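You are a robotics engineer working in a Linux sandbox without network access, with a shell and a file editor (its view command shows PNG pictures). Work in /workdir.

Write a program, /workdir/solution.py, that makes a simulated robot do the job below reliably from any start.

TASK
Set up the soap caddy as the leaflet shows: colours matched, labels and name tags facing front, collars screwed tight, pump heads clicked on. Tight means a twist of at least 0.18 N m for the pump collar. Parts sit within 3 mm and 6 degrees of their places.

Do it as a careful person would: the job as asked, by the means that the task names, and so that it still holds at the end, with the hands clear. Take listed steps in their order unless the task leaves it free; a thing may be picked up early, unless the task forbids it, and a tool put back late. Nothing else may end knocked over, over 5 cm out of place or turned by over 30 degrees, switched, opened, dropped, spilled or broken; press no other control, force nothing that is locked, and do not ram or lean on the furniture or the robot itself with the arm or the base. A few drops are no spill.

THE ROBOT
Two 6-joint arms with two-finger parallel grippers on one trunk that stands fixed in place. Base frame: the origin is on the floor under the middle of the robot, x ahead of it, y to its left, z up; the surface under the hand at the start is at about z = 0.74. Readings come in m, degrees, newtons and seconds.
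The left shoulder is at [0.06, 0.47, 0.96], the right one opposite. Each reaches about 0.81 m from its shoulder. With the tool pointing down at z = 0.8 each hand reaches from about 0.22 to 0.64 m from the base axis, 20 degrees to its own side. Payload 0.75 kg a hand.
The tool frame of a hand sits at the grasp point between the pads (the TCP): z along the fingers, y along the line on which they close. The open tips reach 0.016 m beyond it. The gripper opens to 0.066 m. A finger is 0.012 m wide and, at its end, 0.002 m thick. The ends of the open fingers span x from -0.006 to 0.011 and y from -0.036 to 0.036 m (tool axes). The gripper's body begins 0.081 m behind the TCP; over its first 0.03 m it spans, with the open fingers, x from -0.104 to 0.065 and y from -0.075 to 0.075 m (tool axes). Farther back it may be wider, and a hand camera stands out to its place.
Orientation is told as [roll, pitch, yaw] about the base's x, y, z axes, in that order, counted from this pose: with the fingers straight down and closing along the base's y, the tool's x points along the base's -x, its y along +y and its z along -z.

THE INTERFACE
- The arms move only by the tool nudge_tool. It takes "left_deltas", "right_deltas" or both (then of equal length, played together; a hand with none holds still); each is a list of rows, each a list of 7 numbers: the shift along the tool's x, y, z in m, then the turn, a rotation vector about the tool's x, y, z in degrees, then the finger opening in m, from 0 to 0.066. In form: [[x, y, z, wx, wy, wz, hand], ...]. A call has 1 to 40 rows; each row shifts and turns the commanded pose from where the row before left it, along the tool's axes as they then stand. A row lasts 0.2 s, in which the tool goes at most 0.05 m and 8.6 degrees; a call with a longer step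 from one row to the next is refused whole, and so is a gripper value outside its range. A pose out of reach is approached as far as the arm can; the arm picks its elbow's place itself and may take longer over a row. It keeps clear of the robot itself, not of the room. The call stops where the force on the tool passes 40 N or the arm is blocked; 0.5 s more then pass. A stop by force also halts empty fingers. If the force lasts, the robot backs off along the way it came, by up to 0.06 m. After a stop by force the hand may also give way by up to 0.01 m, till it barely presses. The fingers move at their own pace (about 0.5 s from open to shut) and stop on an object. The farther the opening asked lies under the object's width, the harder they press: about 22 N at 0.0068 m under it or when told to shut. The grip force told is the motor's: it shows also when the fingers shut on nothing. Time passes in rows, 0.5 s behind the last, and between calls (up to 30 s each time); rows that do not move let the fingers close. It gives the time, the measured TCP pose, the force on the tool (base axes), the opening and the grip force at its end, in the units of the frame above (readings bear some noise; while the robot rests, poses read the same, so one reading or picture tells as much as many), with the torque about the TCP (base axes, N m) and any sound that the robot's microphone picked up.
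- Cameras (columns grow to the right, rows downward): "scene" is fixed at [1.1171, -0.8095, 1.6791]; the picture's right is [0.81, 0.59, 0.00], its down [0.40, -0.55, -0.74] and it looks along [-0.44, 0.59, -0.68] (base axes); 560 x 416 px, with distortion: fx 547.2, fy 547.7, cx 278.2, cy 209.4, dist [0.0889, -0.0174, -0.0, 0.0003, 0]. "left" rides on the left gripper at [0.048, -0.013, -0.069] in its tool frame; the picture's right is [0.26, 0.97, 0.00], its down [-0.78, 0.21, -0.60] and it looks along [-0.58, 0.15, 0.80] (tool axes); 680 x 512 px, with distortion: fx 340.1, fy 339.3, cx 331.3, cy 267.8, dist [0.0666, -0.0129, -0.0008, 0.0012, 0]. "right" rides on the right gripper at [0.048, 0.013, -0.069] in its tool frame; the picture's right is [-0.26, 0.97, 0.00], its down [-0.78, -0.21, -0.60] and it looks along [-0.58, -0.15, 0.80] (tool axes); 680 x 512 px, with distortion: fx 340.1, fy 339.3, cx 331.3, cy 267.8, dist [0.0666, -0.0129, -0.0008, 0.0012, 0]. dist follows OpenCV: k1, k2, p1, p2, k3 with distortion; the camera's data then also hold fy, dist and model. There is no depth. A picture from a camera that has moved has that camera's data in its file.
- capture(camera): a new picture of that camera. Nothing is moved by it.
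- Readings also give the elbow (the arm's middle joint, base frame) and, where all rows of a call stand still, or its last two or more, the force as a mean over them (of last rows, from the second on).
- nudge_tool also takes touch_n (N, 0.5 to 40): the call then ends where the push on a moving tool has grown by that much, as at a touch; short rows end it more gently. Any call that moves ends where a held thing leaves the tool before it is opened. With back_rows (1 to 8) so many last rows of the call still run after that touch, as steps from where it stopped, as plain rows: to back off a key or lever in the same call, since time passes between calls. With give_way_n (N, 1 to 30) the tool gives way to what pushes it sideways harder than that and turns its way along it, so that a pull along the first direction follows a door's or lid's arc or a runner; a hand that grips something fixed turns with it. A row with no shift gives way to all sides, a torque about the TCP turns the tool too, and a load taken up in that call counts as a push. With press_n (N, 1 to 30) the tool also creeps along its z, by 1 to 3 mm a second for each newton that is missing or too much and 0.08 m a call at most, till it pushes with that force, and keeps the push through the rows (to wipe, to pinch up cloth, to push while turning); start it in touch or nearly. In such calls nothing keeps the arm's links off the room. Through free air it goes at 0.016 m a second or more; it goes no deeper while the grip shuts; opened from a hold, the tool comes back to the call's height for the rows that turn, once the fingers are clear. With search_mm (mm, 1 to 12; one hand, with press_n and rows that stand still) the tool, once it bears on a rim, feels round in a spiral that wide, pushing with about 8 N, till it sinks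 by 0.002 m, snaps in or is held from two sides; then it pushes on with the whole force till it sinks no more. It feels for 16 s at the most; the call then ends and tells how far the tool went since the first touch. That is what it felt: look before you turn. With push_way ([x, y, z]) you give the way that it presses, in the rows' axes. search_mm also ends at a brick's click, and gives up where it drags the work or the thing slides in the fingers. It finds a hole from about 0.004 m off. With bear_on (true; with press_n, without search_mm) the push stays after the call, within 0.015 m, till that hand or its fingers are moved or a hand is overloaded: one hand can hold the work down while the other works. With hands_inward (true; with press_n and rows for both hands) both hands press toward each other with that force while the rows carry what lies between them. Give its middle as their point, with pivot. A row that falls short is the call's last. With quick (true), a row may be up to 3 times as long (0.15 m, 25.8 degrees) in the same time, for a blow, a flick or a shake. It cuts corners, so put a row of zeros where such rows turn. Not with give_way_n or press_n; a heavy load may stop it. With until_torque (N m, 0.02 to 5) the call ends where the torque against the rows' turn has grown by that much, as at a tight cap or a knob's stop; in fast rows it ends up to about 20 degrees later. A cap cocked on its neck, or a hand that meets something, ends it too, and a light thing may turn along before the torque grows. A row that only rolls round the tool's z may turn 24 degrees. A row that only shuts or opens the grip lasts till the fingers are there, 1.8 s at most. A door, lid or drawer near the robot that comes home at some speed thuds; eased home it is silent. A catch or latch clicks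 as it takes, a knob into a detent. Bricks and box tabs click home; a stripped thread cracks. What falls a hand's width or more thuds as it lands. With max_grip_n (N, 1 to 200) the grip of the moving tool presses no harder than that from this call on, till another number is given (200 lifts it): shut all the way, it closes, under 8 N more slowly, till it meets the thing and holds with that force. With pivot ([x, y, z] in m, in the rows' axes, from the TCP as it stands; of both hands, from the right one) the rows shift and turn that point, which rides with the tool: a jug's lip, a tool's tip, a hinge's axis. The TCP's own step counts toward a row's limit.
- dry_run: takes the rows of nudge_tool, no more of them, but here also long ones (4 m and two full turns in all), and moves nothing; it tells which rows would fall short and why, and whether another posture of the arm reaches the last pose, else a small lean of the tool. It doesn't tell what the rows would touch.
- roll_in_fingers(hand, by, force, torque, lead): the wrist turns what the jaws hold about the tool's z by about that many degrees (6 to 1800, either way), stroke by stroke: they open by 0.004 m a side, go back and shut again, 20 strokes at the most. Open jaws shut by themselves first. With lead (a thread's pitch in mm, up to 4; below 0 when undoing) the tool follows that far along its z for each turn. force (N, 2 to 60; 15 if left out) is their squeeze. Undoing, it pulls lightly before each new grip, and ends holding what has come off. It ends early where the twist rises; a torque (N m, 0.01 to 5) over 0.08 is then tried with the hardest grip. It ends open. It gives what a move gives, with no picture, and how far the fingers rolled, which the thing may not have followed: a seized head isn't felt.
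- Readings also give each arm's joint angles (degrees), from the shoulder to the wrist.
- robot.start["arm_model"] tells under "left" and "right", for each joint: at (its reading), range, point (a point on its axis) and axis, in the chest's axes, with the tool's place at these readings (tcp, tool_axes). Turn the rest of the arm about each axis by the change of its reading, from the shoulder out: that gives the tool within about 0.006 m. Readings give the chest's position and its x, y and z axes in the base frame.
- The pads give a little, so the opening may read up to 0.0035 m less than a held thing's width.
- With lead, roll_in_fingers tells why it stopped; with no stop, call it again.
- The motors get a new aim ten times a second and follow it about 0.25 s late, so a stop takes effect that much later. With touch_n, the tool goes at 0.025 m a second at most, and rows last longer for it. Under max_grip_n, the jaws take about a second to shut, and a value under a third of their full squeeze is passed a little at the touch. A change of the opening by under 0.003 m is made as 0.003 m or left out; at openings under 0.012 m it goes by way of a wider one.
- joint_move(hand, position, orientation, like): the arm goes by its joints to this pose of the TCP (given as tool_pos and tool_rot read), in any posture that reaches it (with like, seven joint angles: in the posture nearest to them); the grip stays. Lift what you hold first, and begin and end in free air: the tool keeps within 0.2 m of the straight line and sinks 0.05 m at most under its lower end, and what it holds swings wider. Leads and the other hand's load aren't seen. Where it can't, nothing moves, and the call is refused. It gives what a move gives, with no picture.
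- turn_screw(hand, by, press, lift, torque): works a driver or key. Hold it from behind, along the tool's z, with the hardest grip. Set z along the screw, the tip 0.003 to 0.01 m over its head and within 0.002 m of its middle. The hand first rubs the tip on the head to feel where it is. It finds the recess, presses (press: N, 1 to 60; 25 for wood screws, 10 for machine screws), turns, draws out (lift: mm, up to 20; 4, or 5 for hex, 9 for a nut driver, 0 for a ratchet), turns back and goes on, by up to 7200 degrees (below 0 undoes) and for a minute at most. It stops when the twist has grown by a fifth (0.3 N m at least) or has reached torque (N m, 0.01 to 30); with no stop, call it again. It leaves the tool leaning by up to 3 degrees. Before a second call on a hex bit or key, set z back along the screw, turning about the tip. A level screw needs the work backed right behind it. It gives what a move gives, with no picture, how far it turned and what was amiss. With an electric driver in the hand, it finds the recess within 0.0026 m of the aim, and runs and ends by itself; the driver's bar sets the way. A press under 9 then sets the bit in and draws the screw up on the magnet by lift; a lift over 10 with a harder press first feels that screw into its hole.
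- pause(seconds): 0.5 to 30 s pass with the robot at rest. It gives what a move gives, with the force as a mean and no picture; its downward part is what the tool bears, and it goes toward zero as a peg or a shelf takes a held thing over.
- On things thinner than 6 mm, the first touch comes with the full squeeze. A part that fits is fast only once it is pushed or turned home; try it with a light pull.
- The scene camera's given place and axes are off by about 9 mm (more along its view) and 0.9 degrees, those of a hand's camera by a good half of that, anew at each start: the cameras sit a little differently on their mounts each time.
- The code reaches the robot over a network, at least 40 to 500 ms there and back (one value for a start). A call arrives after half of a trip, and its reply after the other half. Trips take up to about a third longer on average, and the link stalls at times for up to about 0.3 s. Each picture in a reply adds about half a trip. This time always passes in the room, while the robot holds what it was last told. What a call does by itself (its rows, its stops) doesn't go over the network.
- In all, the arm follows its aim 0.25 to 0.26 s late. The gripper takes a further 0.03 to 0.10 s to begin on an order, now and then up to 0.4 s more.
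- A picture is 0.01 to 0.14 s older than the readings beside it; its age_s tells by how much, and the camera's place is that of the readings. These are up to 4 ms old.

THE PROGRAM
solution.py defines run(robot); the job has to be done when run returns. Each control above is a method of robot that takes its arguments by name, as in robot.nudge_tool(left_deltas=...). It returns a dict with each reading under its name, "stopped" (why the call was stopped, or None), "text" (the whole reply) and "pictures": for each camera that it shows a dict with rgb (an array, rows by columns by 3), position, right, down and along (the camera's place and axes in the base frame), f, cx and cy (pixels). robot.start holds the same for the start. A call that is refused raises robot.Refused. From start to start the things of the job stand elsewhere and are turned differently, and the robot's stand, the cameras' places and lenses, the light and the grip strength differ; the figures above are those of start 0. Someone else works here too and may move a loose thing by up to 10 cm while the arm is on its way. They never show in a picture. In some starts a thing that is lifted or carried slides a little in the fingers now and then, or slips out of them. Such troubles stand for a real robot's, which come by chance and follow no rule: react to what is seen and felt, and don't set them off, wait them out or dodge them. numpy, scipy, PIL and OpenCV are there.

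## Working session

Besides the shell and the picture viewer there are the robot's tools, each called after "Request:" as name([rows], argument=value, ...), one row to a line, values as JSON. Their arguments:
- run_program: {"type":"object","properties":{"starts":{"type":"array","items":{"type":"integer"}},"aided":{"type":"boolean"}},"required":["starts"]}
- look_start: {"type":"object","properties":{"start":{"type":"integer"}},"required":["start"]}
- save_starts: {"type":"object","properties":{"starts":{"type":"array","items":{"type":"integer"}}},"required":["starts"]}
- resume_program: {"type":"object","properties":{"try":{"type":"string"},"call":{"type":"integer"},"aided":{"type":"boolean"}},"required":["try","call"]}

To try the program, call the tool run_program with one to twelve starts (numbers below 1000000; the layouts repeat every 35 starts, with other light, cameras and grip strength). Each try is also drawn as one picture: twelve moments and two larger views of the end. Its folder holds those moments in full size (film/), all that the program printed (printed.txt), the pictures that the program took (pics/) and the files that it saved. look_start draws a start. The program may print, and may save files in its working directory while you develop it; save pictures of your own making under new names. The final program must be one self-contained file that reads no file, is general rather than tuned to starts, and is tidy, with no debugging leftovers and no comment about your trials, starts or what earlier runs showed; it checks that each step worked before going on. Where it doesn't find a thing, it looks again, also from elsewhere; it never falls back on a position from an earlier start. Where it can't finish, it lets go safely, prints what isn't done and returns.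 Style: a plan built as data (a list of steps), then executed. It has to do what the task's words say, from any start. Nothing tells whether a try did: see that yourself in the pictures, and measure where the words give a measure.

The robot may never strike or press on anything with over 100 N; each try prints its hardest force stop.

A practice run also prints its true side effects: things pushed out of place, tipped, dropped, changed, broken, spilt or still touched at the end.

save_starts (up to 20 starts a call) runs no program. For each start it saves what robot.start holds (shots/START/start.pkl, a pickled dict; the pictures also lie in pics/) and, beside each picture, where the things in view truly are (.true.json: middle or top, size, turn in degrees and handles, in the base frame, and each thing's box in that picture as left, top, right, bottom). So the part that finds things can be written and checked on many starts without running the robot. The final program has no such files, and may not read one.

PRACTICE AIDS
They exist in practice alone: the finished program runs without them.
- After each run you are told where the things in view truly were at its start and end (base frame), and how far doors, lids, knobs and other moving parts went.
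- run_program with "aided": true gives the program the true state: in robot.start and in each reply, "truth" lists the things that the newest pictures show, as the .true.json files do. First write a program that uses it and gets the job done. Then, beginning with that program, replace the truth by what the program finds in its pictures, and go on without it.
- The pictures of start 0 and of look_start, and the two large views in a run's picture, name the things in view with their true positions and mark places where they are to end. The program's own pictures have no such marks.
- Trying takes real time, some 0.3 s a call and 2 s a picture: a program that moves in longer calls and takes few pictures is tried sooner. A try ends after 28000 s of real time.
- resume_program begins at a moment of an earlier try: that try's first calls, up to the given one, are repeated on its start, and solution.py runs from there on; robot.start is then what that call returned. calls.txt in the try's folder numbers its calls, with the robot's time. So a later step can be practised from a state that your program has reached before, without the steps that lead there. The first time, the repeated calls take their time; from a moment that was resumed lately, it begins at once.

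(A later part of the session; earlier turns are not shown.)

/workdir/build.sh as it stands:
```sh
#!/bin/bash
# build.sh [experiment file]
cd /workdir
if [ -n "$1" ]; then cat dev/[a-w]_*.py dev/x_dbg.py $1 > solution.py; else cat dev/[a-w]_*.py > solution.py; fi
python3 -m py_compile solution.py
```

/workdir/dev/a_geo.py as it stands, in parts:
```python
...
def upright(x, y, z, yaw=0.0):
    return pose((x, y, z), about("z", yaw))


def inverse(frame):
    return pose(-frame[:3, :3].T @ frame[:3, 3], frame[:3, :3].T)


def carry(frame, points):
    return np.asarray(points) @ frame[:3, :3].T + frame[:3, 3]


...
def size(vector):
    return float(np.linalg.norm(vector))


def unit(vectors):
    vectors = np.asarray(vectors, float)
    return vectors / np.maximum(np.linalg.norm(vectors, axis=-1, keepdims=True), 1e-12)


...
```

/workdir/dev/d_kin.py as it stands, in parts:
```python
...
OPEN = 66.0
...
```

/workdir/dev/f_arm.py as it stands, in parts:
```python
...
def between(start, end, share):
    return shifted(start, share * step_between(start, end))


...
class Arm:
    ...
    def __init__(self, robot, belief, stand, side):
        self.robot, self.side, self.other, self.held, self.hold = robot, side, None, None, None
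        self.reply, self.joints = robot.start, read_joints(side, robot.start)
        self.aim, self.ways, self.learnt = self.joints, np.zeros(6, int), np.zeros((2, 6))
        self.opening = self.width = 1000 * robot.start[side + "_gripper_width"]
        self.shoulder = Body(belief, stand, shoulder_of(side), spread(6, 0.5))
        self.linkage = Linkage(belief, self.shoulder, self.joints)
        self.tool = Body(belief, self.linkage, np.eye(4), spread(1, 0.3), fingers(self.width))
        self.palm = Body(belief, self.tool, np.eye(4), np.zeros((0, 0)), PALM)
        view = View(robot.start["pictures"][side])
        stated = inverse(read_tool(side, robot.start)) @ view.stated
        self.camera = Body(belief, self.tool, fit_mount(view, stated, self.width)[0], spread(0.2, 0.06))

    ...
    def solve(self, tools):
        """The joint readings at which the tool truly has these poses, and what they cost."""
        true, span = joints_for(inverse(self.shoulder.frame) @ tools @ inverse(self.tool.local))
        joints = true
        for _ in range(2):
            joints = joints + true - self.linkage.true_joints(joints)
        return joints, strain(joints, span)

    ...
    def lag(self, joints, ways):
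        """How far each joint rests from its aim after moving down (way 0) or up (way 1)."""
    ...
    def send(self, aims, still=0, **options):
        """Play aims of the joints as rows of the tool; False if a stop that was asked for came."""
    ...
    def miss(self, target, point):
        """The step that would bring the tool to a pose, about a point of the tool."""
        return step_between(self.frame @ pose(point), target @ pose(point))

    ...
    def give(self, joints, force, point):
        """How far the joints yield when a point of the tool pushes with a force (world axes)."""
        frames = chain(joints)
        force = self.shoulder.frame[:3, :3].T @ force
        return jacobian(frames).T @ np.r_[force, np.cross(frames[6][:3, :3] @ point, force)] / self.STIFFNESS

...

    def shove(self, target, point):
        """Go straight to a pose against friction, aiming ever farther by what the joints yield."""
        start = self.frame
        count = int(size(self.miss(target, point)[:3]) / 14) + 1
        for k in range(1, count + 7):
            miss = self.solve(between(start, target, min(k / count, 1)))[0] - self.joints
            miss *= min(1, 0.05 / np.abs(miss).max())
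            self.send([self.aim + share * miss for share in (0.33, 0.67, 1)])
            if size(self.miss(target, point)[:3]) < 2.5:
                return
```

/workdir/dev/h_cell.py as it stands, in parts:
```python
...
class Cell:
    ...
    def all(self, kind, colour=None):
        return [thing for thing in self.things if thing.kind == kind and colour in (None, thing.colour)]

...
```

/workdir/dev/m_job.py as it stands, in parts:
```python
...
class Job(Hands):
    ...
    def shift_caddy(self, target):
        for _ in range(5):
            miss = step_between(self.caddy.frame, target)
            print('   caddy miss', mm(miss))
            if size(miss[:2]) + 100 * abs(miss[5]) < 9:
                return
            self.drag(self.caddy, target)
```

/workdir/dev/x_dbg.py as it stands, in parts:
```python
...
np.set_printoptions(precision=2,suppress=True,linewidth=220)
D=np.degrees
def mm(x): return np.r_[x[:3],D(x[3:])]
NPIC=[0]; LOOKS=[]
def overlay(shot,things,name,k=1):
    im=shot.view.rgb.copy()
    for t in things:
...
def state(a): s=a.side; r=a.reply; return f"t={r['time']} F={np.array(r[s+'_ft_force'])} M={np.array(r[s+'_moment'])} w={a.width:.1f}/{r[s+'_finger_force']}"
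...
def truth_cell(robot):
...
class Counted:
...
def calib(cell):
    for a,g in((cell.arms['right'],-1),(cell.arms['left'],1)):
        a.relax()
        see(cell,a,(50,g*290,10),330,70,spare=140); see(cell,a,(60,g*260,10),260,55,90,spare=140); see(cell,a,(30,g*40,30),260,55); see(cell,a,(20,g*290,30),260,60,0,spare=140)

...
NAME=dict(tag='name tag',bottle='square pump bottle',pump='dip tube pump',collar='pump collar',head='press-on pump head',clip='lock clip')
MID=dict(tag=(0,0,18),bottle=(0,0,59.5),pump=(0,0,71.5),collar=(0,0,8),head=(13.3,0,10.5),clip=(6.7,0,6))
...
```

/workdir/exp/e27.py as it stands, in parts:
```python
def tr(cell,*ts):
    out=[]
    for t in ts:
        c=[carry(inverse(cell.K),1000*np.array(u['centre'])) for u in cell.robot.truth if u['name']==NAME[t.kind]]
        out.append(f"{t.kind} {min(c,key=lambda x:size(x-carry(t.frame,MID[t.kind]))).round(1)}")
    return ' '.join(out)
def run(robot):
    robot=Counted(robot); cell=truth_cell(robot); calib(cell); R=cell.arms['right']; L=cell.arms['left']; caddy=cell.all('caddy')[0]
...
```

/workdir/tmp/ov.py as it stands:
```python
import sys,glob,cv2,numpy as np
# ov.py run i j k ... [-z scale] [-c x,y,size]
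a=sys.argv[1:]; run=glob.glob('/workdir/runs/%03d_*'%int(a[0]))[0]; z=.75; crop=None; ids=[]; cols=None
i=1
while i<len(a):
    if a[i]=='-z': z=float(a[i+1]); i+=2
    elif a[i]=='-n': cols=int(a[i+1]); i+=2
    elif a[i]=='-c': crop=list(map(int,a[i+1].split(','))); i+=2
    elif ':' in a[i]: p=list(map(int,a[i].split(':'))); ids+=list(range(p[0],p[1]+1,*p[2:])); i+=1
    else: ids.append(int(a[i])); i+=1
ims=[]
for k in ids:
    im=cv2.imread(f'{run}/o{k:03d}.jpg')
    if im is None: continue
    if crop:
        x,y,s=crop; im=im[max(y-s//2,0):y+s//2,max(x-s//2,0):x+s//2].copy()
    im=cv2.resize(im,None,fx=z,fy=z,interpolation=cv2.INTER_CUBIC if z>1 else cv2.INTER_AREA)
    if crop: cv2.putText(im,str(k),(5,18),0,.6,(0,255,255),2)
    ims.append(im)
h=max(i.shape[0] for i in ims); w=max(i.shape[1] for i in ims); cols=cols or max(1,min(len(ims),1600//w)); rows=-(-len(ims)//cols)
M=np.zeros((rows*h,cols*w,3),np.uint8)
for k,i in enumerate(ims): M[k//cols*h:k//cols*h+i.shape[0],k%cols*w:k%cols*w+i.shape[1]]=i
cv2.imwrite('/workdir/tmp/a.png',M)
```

Request:
run_program(starts=[7], aided=true)

```text
start 7: the program crashed; ended at 85 s after 49 calls; force stops 1, the hardest at 43 N; side effects: sc caddy is still touched; picture: runs/038_start7/film.png
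truly, at the start (base frame, m): square pump bottle middle [0.429, -0.317, 0.803], turned 98.0 degrees; name tag middle [0.524, -0.232, 0.762], turned 90.0 degrees; dip tube pump middle [0.41, 0.191, 0.819], turned 90.0 degrees; lock clip middle [0.605, -0.403, 0.75], turned 90.0 degrees; square pump bottle middle [0.429, -0.232, 0.803], turned 84.0 degrees; name tag middle [0.523, -0.402, 0.762], turned 90.0 degrees; dip tube pump middle [0.41, 0.263, 0.819], turned 90.0 degrees; lock clip middle [0.606, -0.318, 0.75], turned 90.0 degrees; square pump bottle middle [0.428, -0.402, 0.803], turned 94.0 degrees; name tag middle [0.524, -0.317, 0.762], turned 90.0 degrees; dip tube pump middle [0.411, 0.335, 0.819], turned 90.0 degrees; lock clip middle [0.606, -0.233, 0.75], turned 90.0 degrees; pump collar middle [0.507, 0.178, 0.752], turned 90.0 degrees; press-on pump head middle [0.6, 0.181, 0.754], turned 105.0 degrees; pump collar middle [0.507, 0.263, 0.752], turned 90.0 degrees; press-on pump head middle [0.601, 0.26, 0.754], turned 80.0 degrees
truly, at the end (base frame, m): square pump bottle middle [0.429, -0.317, 0.803], turned 98.0 degrees; name tag middle [0.524, -0.232, 0.762], turned 90.0 degrees; dip tube pump middle [0.41, 0.191, 0.819], turned 90.0 degrees; lock clip middle [0.605, -0.403, 0.75], turned 90.0 degrees; square pump bottle middle [0.429, -0.232, 0.803], turned 84.0 degrees; name tag middle [0.523, -0.402, 0.762], turned 90.0 degrees; dip tube pump middle [0.41, 0.263, 0.819], turned 90.0 degrees; lock clip middle [0.606, -0.318, 0.75], turned 90.0 degrees; square pump bottle middle [0.428, -0.402, 0.803], turned 94.0 degrees; name tag middle [0.524, -0.317, 0.762], turned 90.0 degrees; dip tube pump middle [0.411, 0.335, 0.819], turned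 90.0 degrees; lock clip middle [0.606, -0.233, 0.75], turned 90.0 degrees; pump collar middle [0.507, 0.178, 0.752], turned 90.0 degrees; press-on pump head middle [0.6, 0.181, 0.754], turned 105.0 degrees; pump collar middle [0.507, 0.263, 0.752], turned 90.0 degrees; press-on pump head middle [0.601, 0.26, 0.754], turned 80.0 degrees
l [-0.49  1.43  1.75  0.25  0.04 -0.21] r caddy:0.84 0.4s
   look 4 see tool [ 1.9   0.35  1.27  0.33  0.27 -0.06] r caddy:0.68 orange clip:0.47 0.2s
   look 5 see tool [ 4.02  1.41 -3.39  2.09 -1.11 -1.26] l caddy:0.78 0.4s
   look 6 see tool [ 2.04  1.2   2.3  -0.35 -0.31  0.44] l caddy:0.81 0.3s
   look 7 see tool [-0.29  1.24  0.26  0.07 -0.17 -0.02] l caddy:0.80 0.2s
   look 8 see tool [ 0.25  0.34  0.    0.04 -0.05 -0.02] l caddy:0.75 0.2s
   caddy miss [-54.3  -12.48   0.03  -0.01   0.03  -0.37]
   look 9 sighted tool [ 1.5   0.28 -0.28 -0.3   0.77  0.22] r caddy:0.82 0.1s
   drag right [-10.  -7.  34.] [-10.46  -0.     0.  ] [-54.42 -11.9    0.  ] predicted [-0.08  0.54 -0.1   0.05 -0.06  0.73]
   look 10 locate tool [ 0.08 -0.84 -0.28 -0.27  0.05 -0.26] r pump:0.04 pump:0.15 caddy:0.88 0.5s
   caddy miss [-14.19  -3.46   0.15  -0.05   0.09   6.92]
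   look 11 sighted tool [ 0.31 -1.36  0.08  0.02 -0.03 -0.13] l caddy:0.82 0.1s
      ! 84.7 ['stopped in row 2 (left hand): the force on the tool passed its limit at 43 N (the readings are from after the stop); the commanded pose is now the measured one']
Traceback (most recent call last):
  File "solution.py", line 1745, in run
    cell.shift_caddy(upright(-25,0,0)); save_state(cell,'s0')
    ~~~~~~~~~~~~~~~~^^^^^^^^^^^^^^^^^^
  File "solution.py", line 1631, in shift_caddy
    self.drag(self.caddy, target)
    ~~~~~~~~~^^^^^^^^^^^^^^^^^^^^
  File "solution.py", line 1554, in drag
    arm.shove(caddy.frame @ pose(slack + pull) @ hold.tool, FINGERTIP)
    ~~~~~~~~~^^^^^^^^^^^^^^^^^^^^^^^^^^^^^^^^^^^^^^^^^^^^^^^^^^^^^^^^^
  File "solution.py", line 938, in shove
    self.send([self.aim + share * miss for share in (0.33, 0.67, 1)])
    ~~~~~~~~~^^^^^^^^^^^^^^^^^^^^^^^^^^^^^^^^^^^^^^^^^^^^^^^^^^^^^^^^
  File "solution.py", line 852, in send
    if not self.check(may_stop="until_torque" in options):
           ~~~~~~~~~~^^^^^^^^^^^^^^^^^^^^^^^^^^^^^^^^^^^^
  File "solution.py", line 832, in check
    raise Trouble(f"the {self.side} arm was held up: {self.reply['stopped'] or 'out of reach'}")
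<run_path>.Trouble: the left arm was held up: stopped in row 2 (left hand): the force on the tool passed its limit at 43 N (the readings are from after the stop); the commanded pose is now the measured one
```

```bash
cd /workdir; cat runs/038_start7/printed.txt | grep -v '   look' | cut -c1-230 | tail -42; tail -3 runs/038_start7/printed.txt | cut -c1-100
```

```text
   caddy miss [-54.3  -12.48   0.03  -0.01   0.03  -0.37]
   drag right [-10.  -7.  34.] [-10.46  -0.     0.  ] [-54.42 -11.9    0.  ] predicted [-0.08  0.54 -0.1   0.05 -0.06  0.73]
   caddy miss [-14.19  -3.46   0.15  -0.05   0.09   6.92]
      ! 84.7 ['stopped in row 2 (left hand): the force on the tool passed its limit at 43 N (the readings are from after the stop); the commanded pose is now the measured one']
Traceback (most recent call last):
  File "solution.py", line 1745, in run
    cell.shift_caddy(upright(-25,0,0)); save_state(cell,'s0')
    ~~~~~~~~~~~~~~~~^^^^^^^^^^^^^^^^^^
  File "solution.py", line 1631, in shift_caddy
    self.drag(self.caddy, target)
    ~~~~~~~~~^^^^^^^^^^^^^^^^^^^^
  File "solution.py", line 1554, in drag
    arm.shove(caddy.frame @ pose(slack + pull) @ hold.tool, FINGERTIP)
    ~~~~~~~~~^^^^^^^^^^^^^^^^^^^^^^^^^^^^^^^^^^^^^^^^^^^^^^^^^^^^^^^^^
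  File "solution.py", line 938, in shove
    self.send([self.aim + share * miss for share in (0.33, 0.67, 1)])
    ~~~~~~~~~^^^^^^^^^^^^^^^^^^^^^^^^^^^^^^^^^^^^^^^^^^^^^^^^^^^^^^^^
  File "solution.py", line 852, in send
    if not self.check(may_stop="until_torque" in options):
           ~~~~~~~~~~^^^^^^^^^^^^^^^^^^^^^^^^^^^^^^^^^^^^
  File "solution.py", line 832, in check
    raise Trouble(f"the {self.side} arm was held up: {self.reply['stopped'] or 'out of reach'}")
<run_path>.Trouble: the left arm was held up: stopped in row 2 (left hand): the force on the tool passed its limit at 43 N (the readings are from after the stop); the commanded pose is now the measured one
  File "solution.py", line 832, in check
    raise Trouble(f"the {self.side} arm was held up: {self.reply['stopped'] or 'out of reach'}")
<run_path>.Trouble: the left arm was held up: stopped in row 2 (left hand): the force on the tool pa
```

```bash
cd /workdir; tail -16 runs/038_start7/calls.txt; python3 tmp/ov.py 38 9 10 11 -z .78; ls runs/038_start7/film
```

```text
34 58.8 s joint_move
35 61.1 s nudge_tool
36 63.7 s nudge_tool
37 64.0 s capture
38 69.8 s nudge_tool
39 70.1 s capture
40 72.3 s nudge_tool
41 73.9 s nudge_tool
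42 75.2 s nudge_tool
43 76.7 s nudge_tool
44 78.1 s nudge_tool
45 79.5 s nudge_tool
46 80.8 s nudge_tool
47 82.2 s nudge_tool
48 83.5 s nudge_tool
49 84.7 s nudge_tool
00_0s.png
01_7s.png
02_15s.png
03_30s.png
04_38s.png
05_44s.png
06_49s.png
07_55s.png
08_61s.png
09_75s.png
10_81s.png
11_85s.png
```

View /workdir/runs/038_start7/film.png

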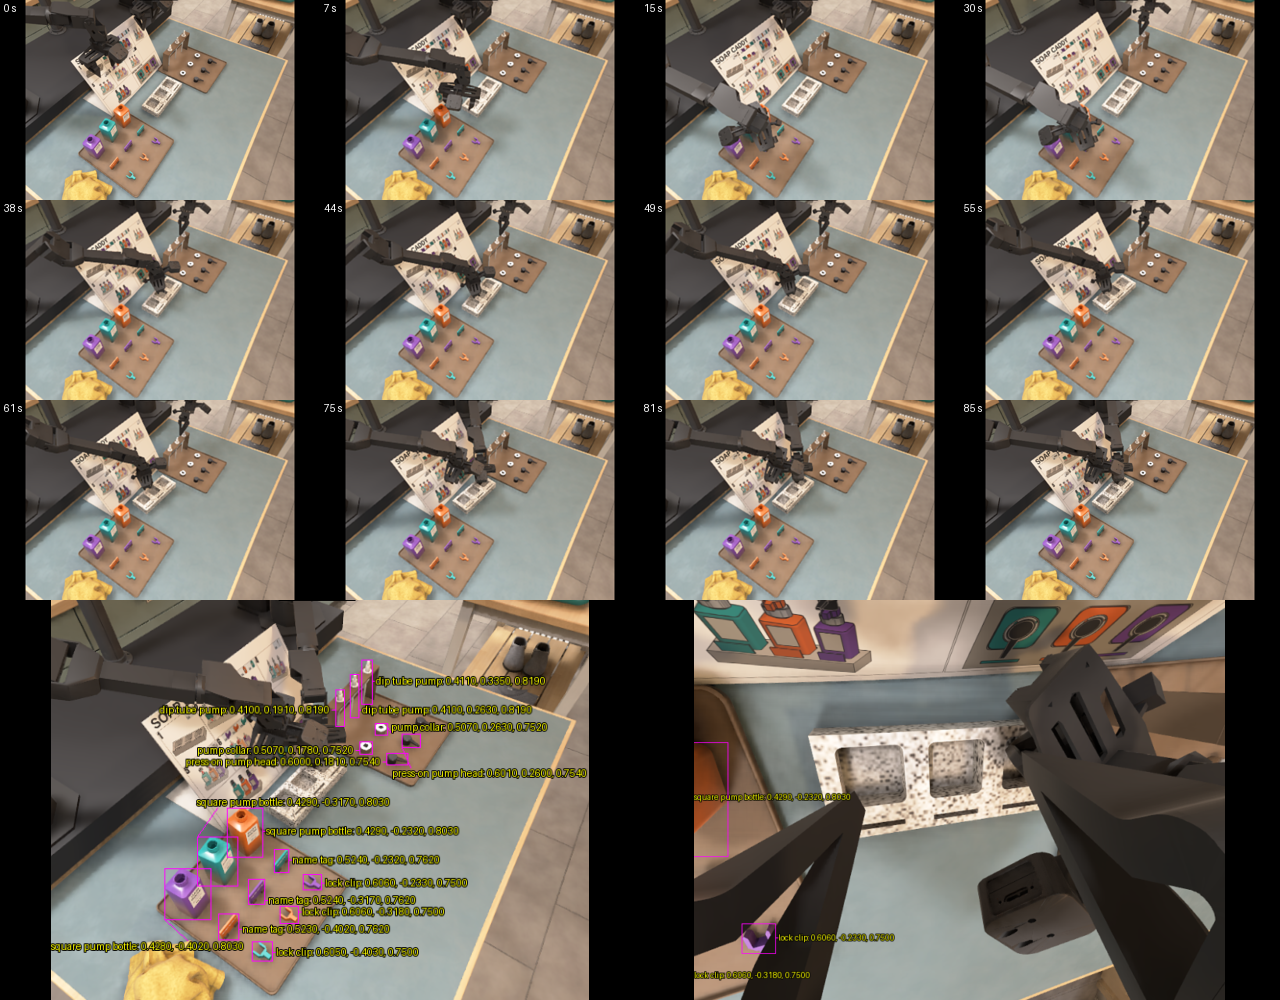

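```bash
cd /workdir; python3 - <<'E'
p='dev/f_arm.py'; s=open(p).read()
a=s.index('    def shove(')
s=s[:a]+'''    def shove(self, target, point):
        """Go straight to a pose against friction, pushing the harder along the way the more the tool trails."""
        start, way, force = self.frame, self.miss(target, point)[:3], 7.0
        count = int(size(way) / 10) + 1
        self.ways = (self.solve(target)[0] > self.joints).astype(int)
        for k in range(1, count + 5):
            goal = between(start, target, min(k / count, 1))
            joints, last = self.solve(goal)[0], self.aim
            aim = joints - self.lag(joints, self.ways) + self.give(joints, force * unit(way), point)
            self.send([last + share * (aim - last) for share in (0.33, 0.67, 1)], still=1)
            behind = self.miss(goal, point)[:3] @ unit(way)
            print('      shove', k, f'{force:.1f}', mm(self.miss(goal, point))[:3], state(self))
            if k >= count and behind < 2:
                return
            force = np.clip(force + 0.5 * behind, 0, 20)
'''
open(p,'w').write(s)
E
cat > exp/e28.py <<'E'
def run(robot):
    robot=Counted(robot); cell=truth_cell(robot); calib(cell); R=cell.arms['right']; L=cell.arms['left']; caddy=cell.all('caddy')[0]
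    cell.shift_caddy(upright(-25,0,0)); cell.shift_caddy(upright(-35,-30,0))
E
./build.sh exp/e28.py
```

```text
(no output)
```

Request:
run_program(starts=[7,8,22], aided=true)

```text
start 7: the program ran to its end; ended at 100 s after 54 calls; force stops 0; side effects: none; picture: runs/039_start7/film.png
truly, at the start (base frame, m): square pump bottle middle [0.429, -0.317, 0.803], turned 98.0 degrees; name tag middle [0.524, -0.232, 0.762], turned 90.0 degrees; dip tube pump middle [0.41, 0.191, 0.819], turned 90.0 degrees; lock clip middle [0.605, -0.403, 0.75], turned 90.0 degrees; square pump bottle middle [0.429, -0.232, 0.803], turned 84.0 degrees; name tag middle [0.523, -0.402, 0.762], turned 90.0 degrees; dip tube pump middle [0.41, 0.263, 0.819], turned 90.0 degrees; lock clip middle [0.606, -0.318, 0.75], turned 90.0 degrees; square pump bottle middle [0.428, -0.402, 0.803], turned 94.0 degrees; name tag middle [0.524, -0.317, 0.762], turned 90.0 degrees; dip tube pump middle [0.411, 0.335, 0.819], turned 90.0 degrees; lock clip middle [0.606, -0.233, 0.75], turned 90.0 degrees; pump collar middle [0.507, 0.178, 0.752], turned 90.0 degrees; press-on pump head middle [0.6, 0.181, 0.754], turned 105.0 degrees; pump collar middle [0.507, 0.263, 0.752], turned 90.0 degrees; press-on pump head middle [0.601, 0.26, 0.754], turned 80.0 degrees
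truly, at the end (base frame, m): square pump bottle middle [0.429, -0.317, 0.803], turned 98.0 degrees; name tag middle [0.524, -0.232, 0.762], turned 90.0 degrees; dip tube pump middle [0.41, 0.191, 0.819], turned 90.0 degrees; lock clip middle [0.605, -0.403, 0.75], turned 90.0 degrees; square pump bottle middle [0.429, -0.232, 0.803], turned 84.0 degrees; name tag middle [0.523, -0.402, 0.762], turned 90.0 degrees; dip tube pump middle [0.41, 0.263, 0.819], turned 90.0 degrees; lock clip middle [0.606, -0.318, 0.75], turned 90.0 degrees; square pump bottle middle [0.428, -0.402, 0.803], turned 94.0 degrees; name tag middle [0.524, -0.317, 0.762], turned 90.0 degrees; dip tube pump middle [0.411, 0.335, 0.819], turned 90.0 degrees; lock clip middle [0.606, -0.233, 0.75], turned 90.0 degrees; pump collar middle [0.507, 0.178, 0.752], turned 90.0 degrees; press-on pump head middle [0.6, 0.181, 0.754], turned 105.0 degrees; pump collar middle [0.507, 0.263, 0.752], turned 90.0 degrees; press-on pump head middle [0.601, 0.26, 0.754], turned 80.0 degrees
ook 7 see tool [ 0.99  1.46  1.81 -0.02 -0.45  0.15] l caddy:0.80 0.2s
   look 8 see tool [ 0.29  0.28  0.52  0.1  -0.09  0.  ] l caddy:0.76 0.2s
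   caddy miss [-54.31 -12.5    0.03  -0.02   0.03  -0.38]
   look 9 sighted tool [ 2.07 -0.02  0.19 -0.33  0.73  0.39] r caddy:0.82 0.1s
      shove 1 7.0 [-1.6   3.47 -3.99] t=44.4 F=[13.3  7.9  0.8] M=[-0.15  0.13 -0.06] w=0.0/20.9
      shove 2 7.4 [-3.98  3.63 -4.93] t=45.9 F=[11.8  5.7  0.5] M=[ 0.12 -0.06  0.  ] w=0.0/20.4
      shove 3 9.0 [-2.81  4.62 -5.33] t=47.5 F=[12.5  5.6  2. ] M=[-0.1   0.11 -0.05] w=0.0/21.7
      shove 4 9.8 [-2.15  4.81 -5.71] t=49.0 F=[13.9  5.2  3.8] M=[-0.07  0.13 -0.04] w=0.0/21.1
      shove 5 10.4 [-2.5   4.59 -6.13] t=50.6 F=[14.   4.4  3.7] M=[-0.12  0.14 -0.02] w=0.0/21.0
      shove 6 11.1 [-2.86  4.66 -6.5 ] t=52.2 F=[13.8  5.   3.4] M=[-0.07  0.12 -0.03] w=0.0/21.0
   drag right [-10.  -7.  34.] [-10.46  -0.     0.  ] [-54.44 -11.9    0.  ] predicted [-0.09  0.56 -0.11  0.06 -0.07  0.73]
   look 10 locate tool [-0.17 -0.35  0.09 -0.12  0.05 -0.14] r pump:0.02 pump:0.42 caddy:0.88 0.6s
   caddy miss [-7.72 -1.72  0.16 -0.04  0.1   1.68]
   look 11 sighted tool [ 0.2  -0.52 -0.11 -0.04 -0.03  0.02] r caddy:0.82 tray:0.23 0.2s
      shove 1 7.0 [-0.32  2.88 -3.42] t=68.2 F=[8.5 3.8 0.8] M=[ 0.09 -0.11  0.  ] w=0.0/21.1
   drag right [-10.   7.  34.] [-11.23  -0.     0.  ] [-7.87 -2.98  0.  ] predicted [ 0.3   0.31 -0.18  0.11 -0.17 -0.14]
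   look 12 locate tool [-0.03  0.01 -0.45 -0.02  0.01 -0.07] r pump:0.02 pump:0.01 collar:0.49 caddy:0.87 0.3s
   caddy miss [-2.3  -0.74  0.24 -0.1   0.2   0.44]
   caddy miss [-12.3  -30.74   0.24  -0.1    0.2    0.44]
   look 13 sighted tool [-0.06 -0.19 -0.71  0.3   0.03 -0.26] r caddy:0.86 0.1s
      shove 1 7.0 [ 3.54  0.11 -2.75] t=87.8 F=[ 5.8 12.  -0.3] M=[ 0.02 -0.07  0.07] w=0.0/21.6
      shove 2 6.4 [ 5.17 -0.25 -4.2 ] t=89.5 F=[ 6.8 11.6  0.2] M=[-0.11  0.1   0.11] w=0.0/21.5
      shove 3 5.8 [ 5.77 -2.33 -5.18] t=91.1 F=[ 6.9 12.3  1.1] M=[-0.16  0.03  0.11] w=0.0/21.5
      shove 4 6.1 [ 6.07 -4.34 -6.34] t=92.7 F=[ 6.3 12.4  1.6] M=[-0.11  0.05  0.1 ] w=0.0/21.4
      shove 5 7.4 [ 7.16 -1.62 -7.03] t=94.2 F=[1.6 8.2 1.1] M=[ 0.04 -0.16  0.08] w=0.0/21.0
   drag right [-10.  -7.  34.] [-0.   -6.12  0.  ] [-11.87 -30.91   0.  ] predicted [ 0.42  0.3  -0.4   0.07 -0.24 -0.32]
   look 14 locate tool [-0.33  0.83 -0.08 -0.01 -0.06  0.04] r teal clip:0.44 caddy:0.80 0.6s
   caddy miss [-0.15 -4.07  0.4  -0.06  0.22 -0.02]

start 8: the program ran to its end; ended at 136 s after 67 calls; force stops 0; side effects: none; picture: runs/039_start8/film.png
truly, at the start (base frame, m): square pump bottle middle [0.531, -0.251, 0.803], turned 98.0 degrees; name tag middle [0.626, -0.165, 0.762], turned 90.0 degrees; dip tube pump middle [0.505, 0.257, 0.819], turned 90.0 degrees; lock clip middle [0.709, -0.334, 0.75], turned 90.0 degrees; square pump bottle middle [0.531, -0.166, 0.803], turned 84.0 degrees; name tag middle [0.627, -0.335, 0.762], turned 90.0 degrees; dip tube pump middle [0.505, 0.329, 0.819], turned 90.0 degrees; lock clip middle [0.709, -0.249, 0.75], turned 90.0 degrees; square pump bottle middle [0.532, -0.336, 0.803], turned 94.0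 degrees; name tag middle [0.627, -0.25, 0.762], turned 90.0 degrees; dip tube pump middle [0.504, 0.401, 0.819], turned 90.0 degrees; lock clip middle [0.708, -0.164, 0.75], turned 90.0 degrees; pump collar middle [0.603, 0.245, 0.752], turned 90.0 degrees; press-on pump head middle [0.696, 0.249, 0.754], turned 105.0 degrees; pump collar middle [0.62, 0.35, 0.752], turned 63.0 degrees; press-on pump head middle [0.695, 0.328, 0.754], turned 80.0 degrees
truly, at the end (base frame, m): square pump bottle middle [0.531, -0.251, 0.803], turned 98.0 degrees; name tag middle [0.626, -0.165, 0.762], turned 90.0 degrees; dip tube pump middle [0.505, 0.257, 0.819], turned 90.0 degrees; lock clip middle [0.709, -0.334, 0.75], turned 90.0 degrees; square pump bottle middle [0.531, -0.166, 0.803], turned 84.0 degrees; name tag middle [0.627, -0.335, 0.762], turned 90.0 degrees; dip tube pump middle [0.505, 0.329, 0.819], turned 90.0 degrees; lock clip middle [0.709, -0.249, 0.75], turned 90.0 degrees; square pump bottle middle [0.532, -0.336, 0.803], turned 94.0 degrees; name tag middle [0.627, -0.25, 0.762], turned 90.0 degrees; dip tube pump middle [0.504, 0.401, 0.819], turned 90.0 degrees; lock clip middle [0.708, -0.164, 0.75], turned 90.0 degrees; pump collar middle [0.603, 0.245, 0.752], turned 90.0 degrees; press-on pump head middle [0.696, 0.249, 0.754], turned 105.0 degrees; pump collar middle [0.62, 0.35, 0.752], turned 63.0 degrees; press-on pump head middle [0.695, 0.328, 0.754], turned 80.0 degrees
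 shove 6 12.5 [ -0.61  -0.79 -10.39] t=59.2 F=[12.9  0.   3.2] M=[ 0.02  0.02 -0.12] w=0.0/24.2
   drag left [-10.   0.  34.] [-6.65  0.    0.  ] [-55.57   4.3    0.  ] predicted [ 0.02 -0.96 -0.15  0.05 -0.06 -1.95]
   look 10 locate tool [-0.7  -0.54 -0.83  0.14  0.11 -0.26] l caddy:0.79 0.5s
   caddy miss [-13.76   2.69   0.19  -0.03   0.06   0.01]
   look 11 sighted tool [ 0.32  0.01  0.35 -0.11  0.    0.07] l caddy:0.81 0.1s
      shove 1 7.0 [-0.33 -0.8  -4.17] t=78.3 F=[12.8 -5.9  0. ] M=[ 0.08  0.12 -0.12] w=0.0/25.8
      shove 2 7.0 [-1.49 -1.17 -5.49] t=79.9 F=[11.6 -3.8  0. ] M=[ 0.07 -0.05  0.  ] w=0.0/25.4
   drag left [-10.   7.  34.] [-9.78  0.    0.  ] [-13.76   2.68   0.  ] predicted [ 0.1   0.07 -0.23  0.06 -0.1  -0.09]
   look 12 locate tool [-0.03  0.5  -0.25  0.08 -0.07 -0.13] l caddy:0.84 0.4s
   caddy miss [-6.83  1.08  0.25 -0.04  0.1  -0.37]
   caddy miss [-16.83 -28.92   0.25  -0.04   0.1   -0.37]
   look 13 sighted tool [ 1.23 -0.96  0.21 -0.22 -0.33  0.19] l caddy:0.89 0.1s
      shove 1 7.0 [-4.49 -6.81 -0.13] t=99.0 F=[-0.9 11.4  4. ] M=[-0.13 -0.06 -0.04] w=0.0/23.4
      shove 2 11.1 [ 5.47  6.83 -0.96] t=100.7 F=[-1.9  9.5  1.2] M=[-0.12 -0.01 -0.03] w=0.0/23.9
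      shove 3 6.7 [ 2.65  1.25 -0.89] t=102.3 F=[-5.2 12.4  5.8] M=[-0.14 -0.1  -0.05] w=0.0/23.8
      shove 4 5.5 [-2.16 -4.12 -1.13] t=103.9 F=[-4.4 13.   7.7] M=[-0.06  0.08 -0.09] w=0.0/23.8
      shove 5 7.8 [ 1.14  3.27 -0.9 ] t=105.4 F=[2.  6.9 3.2] M=[ 0.09  0.03 -0.03] w=0.0/23.3
   drag left [-10.  65.  34.] [-11.93  -6.9    0.  ] [-16.72 -28.58   0.  ] predicted [10.81  8.2  -0.28 -0.04 -0.13 13.02]
   look 14 locate tool [-0.62  0.69 -0.83 -0.03  0.23  0.11] l caddy:0.79 0.5s
   caddy miss [-8.53 -1.38  0.28  0.    0.12 -7.95]
   look 15 sighted tool [-0.71  1.47 -0.17 -0.15  0.03 -0.01] r caddy:0.87 0.1s
      shove 1 7.0 [ 0.26  0.94 -2.65] t=124.7 F=[11.   2.8  0.1] M=[-0.05  0.13  0.  ] w=0.0/25.3
      shove 2 6.9 [-0.42  1.31 -3.76] t=126.2 F=[10.4  3.2  1. ] M=[-0.08  0.14  0.04] w=0.0/25.0
      shove 3 7.1 [-2.18  2.09 -4.84] t=127.8 F=[12.7  3.1  0. ] M=[-0.08  0.18 -0.01] w=0.0/25.4
      shove 4 8.3 [ 0.33  1.01 -5.43] t=129.3 F=[11.6  3.6  2.3] M=[-0.08  0.15  0.04] w=0.0/25.7
   drag right [-10. -65.  34.] [-11.24   0.     0.  ] [-17.66   4.73   0.  ] predicted [-0.64 -0.52 -0.3  -0.01 -0.16  0.5 ]
   look 16 locate tool [ 0.13 -0.58  0.11  0.13 -0.27 -0.11] r collar:0.06 caddy:0.89 0.5s
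   caddy miss [ 0.05  1.34  0.27 -0.02  0.18 -3.09]

start 22: the program crashed; ended at 3 s after 2 calls; force stops 0; side effects: none; picture: runs/039_start22/film.png
truly, at the start (base frame, m): square pump bottle middle [0.481, -0.15, 0.803], turned 98.0 degrees; name tag middle [0.576, -0.065, 0.762], turned 90.0 degrees; dip tube pump middle [0.461, 0.358, 0.819], turned 90.0 degrees; lock clip middle [0.658, -0.235, 0.75], turned 90.0 degrees; square pump bottle middle [0.481, -0.065, 0.803], turned 84.0 degrees; name tag middle [0.576, -0.235, 0.762], turned 90.0 degrees; dip tube pump middle [0.461, 0.43, 0.819], turned 90.0 degrees; lock clip middle [0.658, -0.15, 0.75], turned 90.0 degrees; square pump bottle middle [0.481, -0.235, 0.803], turned 94.0 degrees; name tag middle [0.576, -0.15, 0.762], turned 90.0 degrees; dip tube pump middle [0.461, 0.502, 0.819], turned 90.0 degrees; lock clip middle [0.658, -0.065, 0.75], turned 90.0 degrees; pump collar middle [0.558, 0.345, 0.752], turned 90.0 degrees; press-on pump head middle [0.651, 0.348, 0.754], turned 105.0 degrees; pump collar middle [0.558, 0.43, 0.752], turned 90.0 degrees; press-on pump head middle [0.651, 0.427, 0.754], turned 80.0 degrees
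truly, at the end (base frame, m): square pump bottle middle [0.481, -0.15, 0.803], turned 98.0 degrees; name tag middle [0.576, -0.065, 0.762], turned 90.0 degrees; dip tube pump middle [0.461, 0.358, 0.819], turned 90.0 degrees; lock clip middle [0.658, -0.235, 0.75], turned 90.0 degrees; square pump bottle middle [0.481, -0.065, 0.803], turned 84.0 degrees; name tag middle [0.576, -0.235, 0.762], turned 90.0 degrees; dip tube pump middle [0.461, 0.43, 0.819], turned 90.0 degrees; lock clip middle [0.658, -0.15, 0.75], turned 90.0 degrees; square pump bottle middle [0.481, -0.235, 0.803], turned 94.0 degrees; name tag middle [0.576, -0.15, 0.762], turned 90.0 degrees; dip tube pump middle [0.461, 0.502, 0.819], turned 90.0 degrees; lock clip middle [0.658, -0.065, 0.75], turned 90.0 degrees; pump collar middle [0.558, 0.345, 0.752], turned 90.0 degrees; press-on pump head middle [0.651, 0.348, 0.754], turned 105.0 degrees; pump collar middle [0.558, 0.43, 0.752], turned 90.0 degrees; press-on pump head middle [0.651, 0.427, 0.754], turned 80.0 degrees
Traceback (most recent call last):
  File "solution.py", line 1743, in run
    robot=Counted(robot); cell=truth_cell(robot); calib(cell); R=cell.arms['right']; L=cell.arms['left']; caddy=cell.all('caddy')[0]
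                                                  ~~~~~^^^^^^
  File "solution.py", line 1727, in calib
    see(cell,a,(50,g*290,10),330,70,spare=140); see(cell,a,(60,g*260,10),260,55,90,spare=140); see(cell,a,(30,g*40,30),260,55); see(cell,a,(20,g*290,30),260,60,0,spare=140)
    ~~~^^^^^^^^^^^^^^^^^^^^^^^^^^^^^^^^^^^^^^^
  File "solution.py", line 1723, in see
    q=cell.viewpoint(a,np.array(P,float),d,rise,[] if az is None else [about('z',az)[:,1]],**k); cell.travel(a,q); return look(cell,a,name)
                                                                                                 ~~~~~~~~~~~^^^^^
  File "solution.py", line 1124, in travel
    arm.follow(path, exact=False)
    ~~~~~~~~~~^^^^^^^^^^^^^^^^^^^
  File "solution.py", line 871, in follow
    arrived = self.send(aims, still=int(exact), **options)
  File "solution.py", line 851, in send
    self.note(self.robot.nudge_tool(**{self.side + "_deltas": rows[first:first + 40]}, **options))
              ~~~~~~~~~~~~~~~~~~~~~^^^^^^^^^^^^^^^^^^^^^^^^^^^^^^^^^^^^^^^^^^^^^^^^^^^^^^^^^^^^^^
  File "solution.py", line 1716, in g
    s.calls+=1; r=f(**k)
                  ~^^^^^
Refused: 0.0661 is not a number from 0 to 0.066
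```

```bash
cd /workdir; for r in runs/039* runs/04[01]*; do echo $r; cat $r/printed.txt | grep -v '   look' | cut -c1-150 | tail -42; done
```

```text
runs/039_start22
Traceback (most recent call last):
  File "solution.py", line 1743, in run
    robot=Counted(robot); cell=truth_cell(robot); calib(cell); R=cell.arms['right']; L=cell.arms['left']; caddy=cell.all('caddy')[0]
                                                  ~~~~~^^^^^^
  File "solution.py", line 1727, in calib
    see(cell,a,(50,g*290,10),330,70,spare=140); see(cell,a,(60,g*260,10),260,55,90,spare=140); see(cell,a,(30,g*40,30),260,55); see(cell,a,(20,g*290,3
    ~~~^^^^^^^^^^^^^^^^^^^^^^^^^^^^^^^^^^^^^^^
  File "solution.py", line 1723, in see
    q=cell.viewpoint(a,np.array(P,float),d,rise,[] if az is None else [about('z',az)[:,1]],**k); cell.travel(a,q); return look(cell,a,name)
                                                                                                 ~~~~~~~~~~~^^^^^
  File "solution.py", line 1124, in travel
    arm.follow(path, exact=False)
    ~~~~~~~~~~^^^^^^^^^^^^^^^^^^^
  File "solution.py", line 871, in follow
    arrived = self.send(aims, still=int(exact), **options)
  File "solution.py", line 851, in send
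    self.note(self.robot.nudge_tool(**{self.side + "_deltas": rows[first:first + 40]}, **options))
              ~~~~~~~~~~~~~~~~~~~~~^^^^^^^^^^^^^^^^^^^^^^^^^^^^^^^^^^^^^^^^^^^^^^^^^^^^^^^^^^^^^^
  File "solution.py", line 1716, in g
    s.calls+=1; r=f(**k)
                  ~^^^^^
Refused: 0.0661 is not a number from 0 to 0.066
runs/039_start7
   caddy miss [-54.31 -12.5    0.03  -0.02   0.03  -0.38]
      shove 1 7.0 [-1.6   3.47 -3.99] t=44.4 F=[13.3  7.9  0.8] M=[-0.15  0.13 -0.06] w=0.0/20.9
      shove 2 7.4 [-3.98  3.63 -4.93] t=45.9 F=[11.8  5.7  0.5] M=[ 0.12 -0.06  0.  ] w=0.0/20.4
      shove 3 9.0 [-2.81  4.62 -5.33] t=47.5 F=[12.5  5.6  2. ] M=[-0.1   0.11 -0.05] w=0.0/21.7
      shove 4 9.8 [-2.15  4.81 -5.71] t=49.0 F=[13.9  5.2  3.8] M=[-0.07  0.13 -0.04] w=0.0/21.1
      shove 5 10.4 [-2.5   4.59 -6.13] t=50.6 F=[14.   4.4  3.7] M=[-0.12  0.14 -0.02] w=0.0/21.0
      shove 6 11.1 [-2.86  4.66 -6.5 ] t=52.2 F=[13.8  5.   3.4] M=[-0.07  0.12 -0.03] w=0.0/21.0
   drag right [-10.  -7.  34.] [-10.46  -0.     0.  ] [-54.44 -11.9    0.  ] predicted [-0.09  0.56 -0.11  0.06 -0.07  0.73]
   caddy miss [-7.72 -1.72  0.16 -0.04  0.1   1.68]
      shove 1 7.0 [-0.32  2.88 -3.42] t=68.2 F=[8.5 3.8 0.8] M=[ 0.09 -0.11  0.  ] w=0.0/21.1
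   drag right [-10.   7.  34.] [-11.23  -0.     0.  ] [-7.87 -2.98  0.  ] predicted [ 0.3   0.31 -0.18  0.11 -0.17 -0.14]
   caddy miss [-2.3  -0.74  0.24 -0.1   0.2   0.44]
   caddy miss [-12.3  -30.74   0.24  -0.1    0.2    0.44]
      shove 1 7.0 [ 3.54  0.11 -2.75] t=87.8 F=[ 5.8 12.  -0.3] M=[ 0.02 -0.07  0.07] w=0.0/21.6
      shove 2 6.4 [ 5.17 -0.25 -4.2 ] t=89.5 F=[ 6.8 11.6  0.2] M=[-0.11  0.1   0.11] w=0.0/21.5
      shove 3 5.8 [ 5.77 -2.33 -5.18] t=91.1 F=[ 6.9 12.3  1.1] M=[-0.16  0.03  0.11] w=0.0/21.5
      shove 4 6.1 [ 6.07 -4.34 -6.34] t=92.7 F=[ 6.3 12.4  1.6] M=[-0.11  0.05  0.1 ] w=0.0/21.4
      shove 5 7.4 [ 7.16 -1.62 -7.03] t=94.2 F=[1.6 8.2 1.1] M=[ 0.04 -0.16  0.08] w=0.0/21.0
   drag right [-10.  -7.  34.] [-0.   -6.12  0.  ] [-11.87 -30.91   0.  ] predicted [ 0.42  0.3  -0.4   0.07 -0.24 -0.32]
   caddy miss [-0.15 -4.07  0.4  -0.06  0.22 -0.02]
runs/039_start8
   caddy miss [-55.53   4.99   0.07  -0.     0.02   0.44]
      shove 1 7.0 [-1.11 -0.92 -5.39] t=51.5 F=[13.  -3.4 -0.4] M=[ 0.05  0.05 -0.14] w=0.0/24.6
      shove 2 7.5 [-3.29 -1.47 -7.53] t=53.0 F=[13.5 -3.6  0.1] M=[ 0.05  0.04 -0.13] w=0.0/24.3
      shove 3 9.0 [-5.05 -1.83 -8.59] t=54.6 F=[14.4 -3.4 -0.1] M=[ 0.03 -0.06 -0.01] w=0.0/24.5
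      shove 4 11.3 [-1.07 -1.65 -9.42] t=56.1 F=[14.1  0.1  4.4] M=[ 0.1   0.05 -0.15] w=0.0/23.4
      shove 5 11.7 [-1.89 -1.24 -9.57] t=57.7 F=[11.9 -0.1  3.3] M=[ 0.02 -0.05  0.02] w=0.0/23.8
      shove 6 12.5 [ -0.61  -0.79 -10.39] t=59.2 F=[12.9  0.   3.2] M=[ 0.02  0.02 -0.12] w=0.0/24.2
   drag left [-10.   0.  34.] [-6.65  0.    0.  ] [-55.57   4.3    0.  ] predicted [ 0.02 -0.96 -0.15  0.05 -0.06 -1.95]
   caddy miss [-13.76   2.69   0.19  -0.03   0.06   0.01]
      shove 1 7.0 [-0.33 -0.8  -4.17] t=78.3 F=[12.8 -5.9  0. ] M=[ 0.08  0.12 -0.12] w=0.0/25.8
      shove 2 7.0 [-1.49 -1.17 -5.49] t=79.9 F=[11.6 -3.8  0. ] M=[ 0.07 -0.05  0.  ] w=0.0/25.4
   drag left [-10.   7.  34.] [-9.78  0.    0.  ] [-13.76   2.68   0.  ] predicted [ 0.1   0.07 -0.23  0.06 -0.1  -0.09]
   caddy miss [-6.83  1.08  0.25 -0.04  0.1  -0.37]
   caddy miss [-16.83 -28.92   0.25  -0.04   0.1   -0.37]
      shove 1 7.0 [-4.49 -6.81 -0.13] t=99.0 F=[-0.9 11.4  4. ] M=[-0.13 -0.06 -0.04] w=0.0/23.4
      shove 2 11.1 [ 5.47  6.83 -0.96] t=100.7 F=[-1.9  9.5  1.2] M=[-0.12 -0.01 -0.03] w=0.0/23.9
      shove 3 6.7 [ 2.65  1.25 -0.89] t=102.3 F=[-5.2 12.4  5.8] M=[-0.14 -0.1  -0.05] w=0.0/23.8
      shove 4 5.5 [-2.16 -4.12 -1.13] t=103.9 F=[-4.4 13.   7.7] M=[-0.06  0.08 -0.09] w=0.0/23.8
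      shove 5 7.8 [ 1.14  3.27 -0.9 ] t=105.4 F=[2.  6.9 3.2] M=[ 0.09  0.03 -0.03] w=0.0/23.3
   drag left [-10.  65.  34.] [-11.93  -6.9    0.  ] [-16.72 -28.58   0.  ] predicted [10.81  8.2  -0.28 -0.04 -0.13 13.02]
   caddy miss [-8.53 -1.38  0.28  0.    0.12 -7.95]
      shove 1 7.0 [ 0.26  0.94 -2.65] t=124.7 F=[11.   2.8  0.1] M=[-0.05  0.13  0.  ] w=0.0/25.3
      shove 2 6.9 [-0.42  1.31 -3.76] t=126.2 F=[10.4  3.2  1. ] M=[-0.08  0.14  0.04] w=0.0/25.0
      shove 3 7.1 [-2.18  2.09 -4.84] t=127.8 F=[12.7  3.1  0. ] M=[-0.08  0.18 -0.01] w=0.0/25.4
      shove 4 8.3 [ 0.33  1.01 -5.43] t=129.3 F=[11.6  3.6  2.3] M=[-0.08  0.15  0.04] w=0.0/25.7
   drag right [-10. -65.  34.] [-11.24   0.     0.  ] [-17.66   4.73   0.  ] predicted [-0.64 -0.52 -0.3  -0.01 -0.16  0.5 ]
   caddy miss [ 0.05  1.34  0.27 -0.02  0.18 -3.09]
runs/04[01]*cat: 'runs/04[01]*/printed.txt': No such file or directory
```

```bash
cd /workdir; python3 - <<'E'
p='dev/f_arm.py'; s=open(p).read()
s=s.replace("""        self.opening = self.width = 1000 * robot.start[side + "_gripper_width"]""","""        self.opening, self.width = OPEN, 1000 * robot.start[side + "_gripper_width"]""")
s=s.replace("            print('      shove', k, f'{force:.1f}', mm(self.miss(goal, point))[:3], state(self))\n","")
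open(p,'w').write(s)
p='dev/x_dbg.py'; s=open(p).read()
s=s.replace("D=np.degrees\n","D=np.degrees\nimport builtins\ndef print(*a,**k):\n    with open('log.txt','a') as f: builtins.print(*a,file=f,**k)\n")
s+='''def tr(cell,*ts):
    out=[]
    for t in ts:
        c=[carry(inverse(cell.K),1000*np.array(u['centre'])) for u in cell.robot.truth if u['name']==NAME[t.kind]]
        out.append(f"{t.kind} {min(c,key=lambda x:size(x-carry(t.frame,MID[t.kind]))).round(1) if c else None}")
    return ' '.join(out)
'''
open(p,'w').write(s)
E
sed -i '1,6d' exp/e27.py; ./build.sh exp/e27.py
```

```text
(no output)
```

Request:
run_program(starts=[7], aided=true)

```text
start 7: the program ran to its end; ended at 1241 s after 609 calls; force stops 0; side effects: sc clip0 is still touched; picture: runs/040_start7/film.png
truly, at the start (base frame, m): square pump bottle middle [0.429, -0.317, 0.803], turned 98.0 degrees; name tag middle [0.524, -0.232, 0.762], turned 90.0 degrees; dip tube pump middle [0.41, 0.191, 0.819], turned 90.0 degrees; lock clip middle [0.605, -0.403, 0.75], turned 90.0 degrees; square pump bottle middle [0.429, -0.232, 0.803], turned 84.0 degrees; name tag middle [0.523, -0.402, 0.762], turned 90.0 degrees; dip tube pump middle [0.41, 0.263, 0.819], turned 90.0 degrees; lock clip middle [0.606, -0.318, 0.75], turned 90.0 degrees; square pump bottle middle [0.428, -0.402, 0.803], turned 94.0 degrees; name tag middle [0.524, -0.317, 0.762], turned 90.0 degrees; dip tube pump middle [0.411, 0.335, 0.819], turned 90.0 degrees; lock clip middle [0.606, -0.233, 0.75], turned 90.0 degrees; pump collar middle [0.507, 0.178, 0.752], turned 90.0 degrees; press-on pump head middle [0.6, 0.181, 0.754], turned 105.0 degrees; pump collar middle [0.507, 0.263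, 0.752], turned 90.0 degrees; press-on pump head middle [0.601, 0.26, 0.754], turned 80.0 degrees
truly, at the end (base frame, m): square pump bottle middle [0.426, -0.103, 0.811], turned 88.0 degrees; name tag middle [0.476, -0.102, 0.782], turned 88.0 degrees; dip tube pump middle [0.424, -0.103, 0.831], turned 151.0 degrees; lock clip middle [0.424, -0.106, 0.883], turned 87.0 degrees; square pump bottle middle [0.432, -0.029, 0.809], turned 87.0 degrees; name tag middle [0.479, -0.03, 0.782], turned 88.0 degrees; dip tube pump middle [0.431, -0.029, 0.829], turned -165.0 degrees; lock clip middle [0.607, -0.318, 0.75], turned 90.0 degrees; square pump bottle middle [0.435, 0.043, 0.809], turned 86.0 degrees; name tag middle [0.481, 0.041, 0.782], turned 88.0 degrees; dip tube pump middle [0.433, 0.044, 0.829], turned -103.0 degrees; lock clip middle [0.607, -0.233, 0.75], turned 90.0 degrees; pump collar middle [0.428, -0.029, 0.866], turned -52.0 degrees; press-on pump head middle [0.598, 0.181, 0.754], turned 104.0 degrees; pump collar middle [0.419, -0.105, 0.867], turned -39.0 degrees; press-on pump head middle [0.599, 0.26, 0.754], turned 79.0 degrees
```

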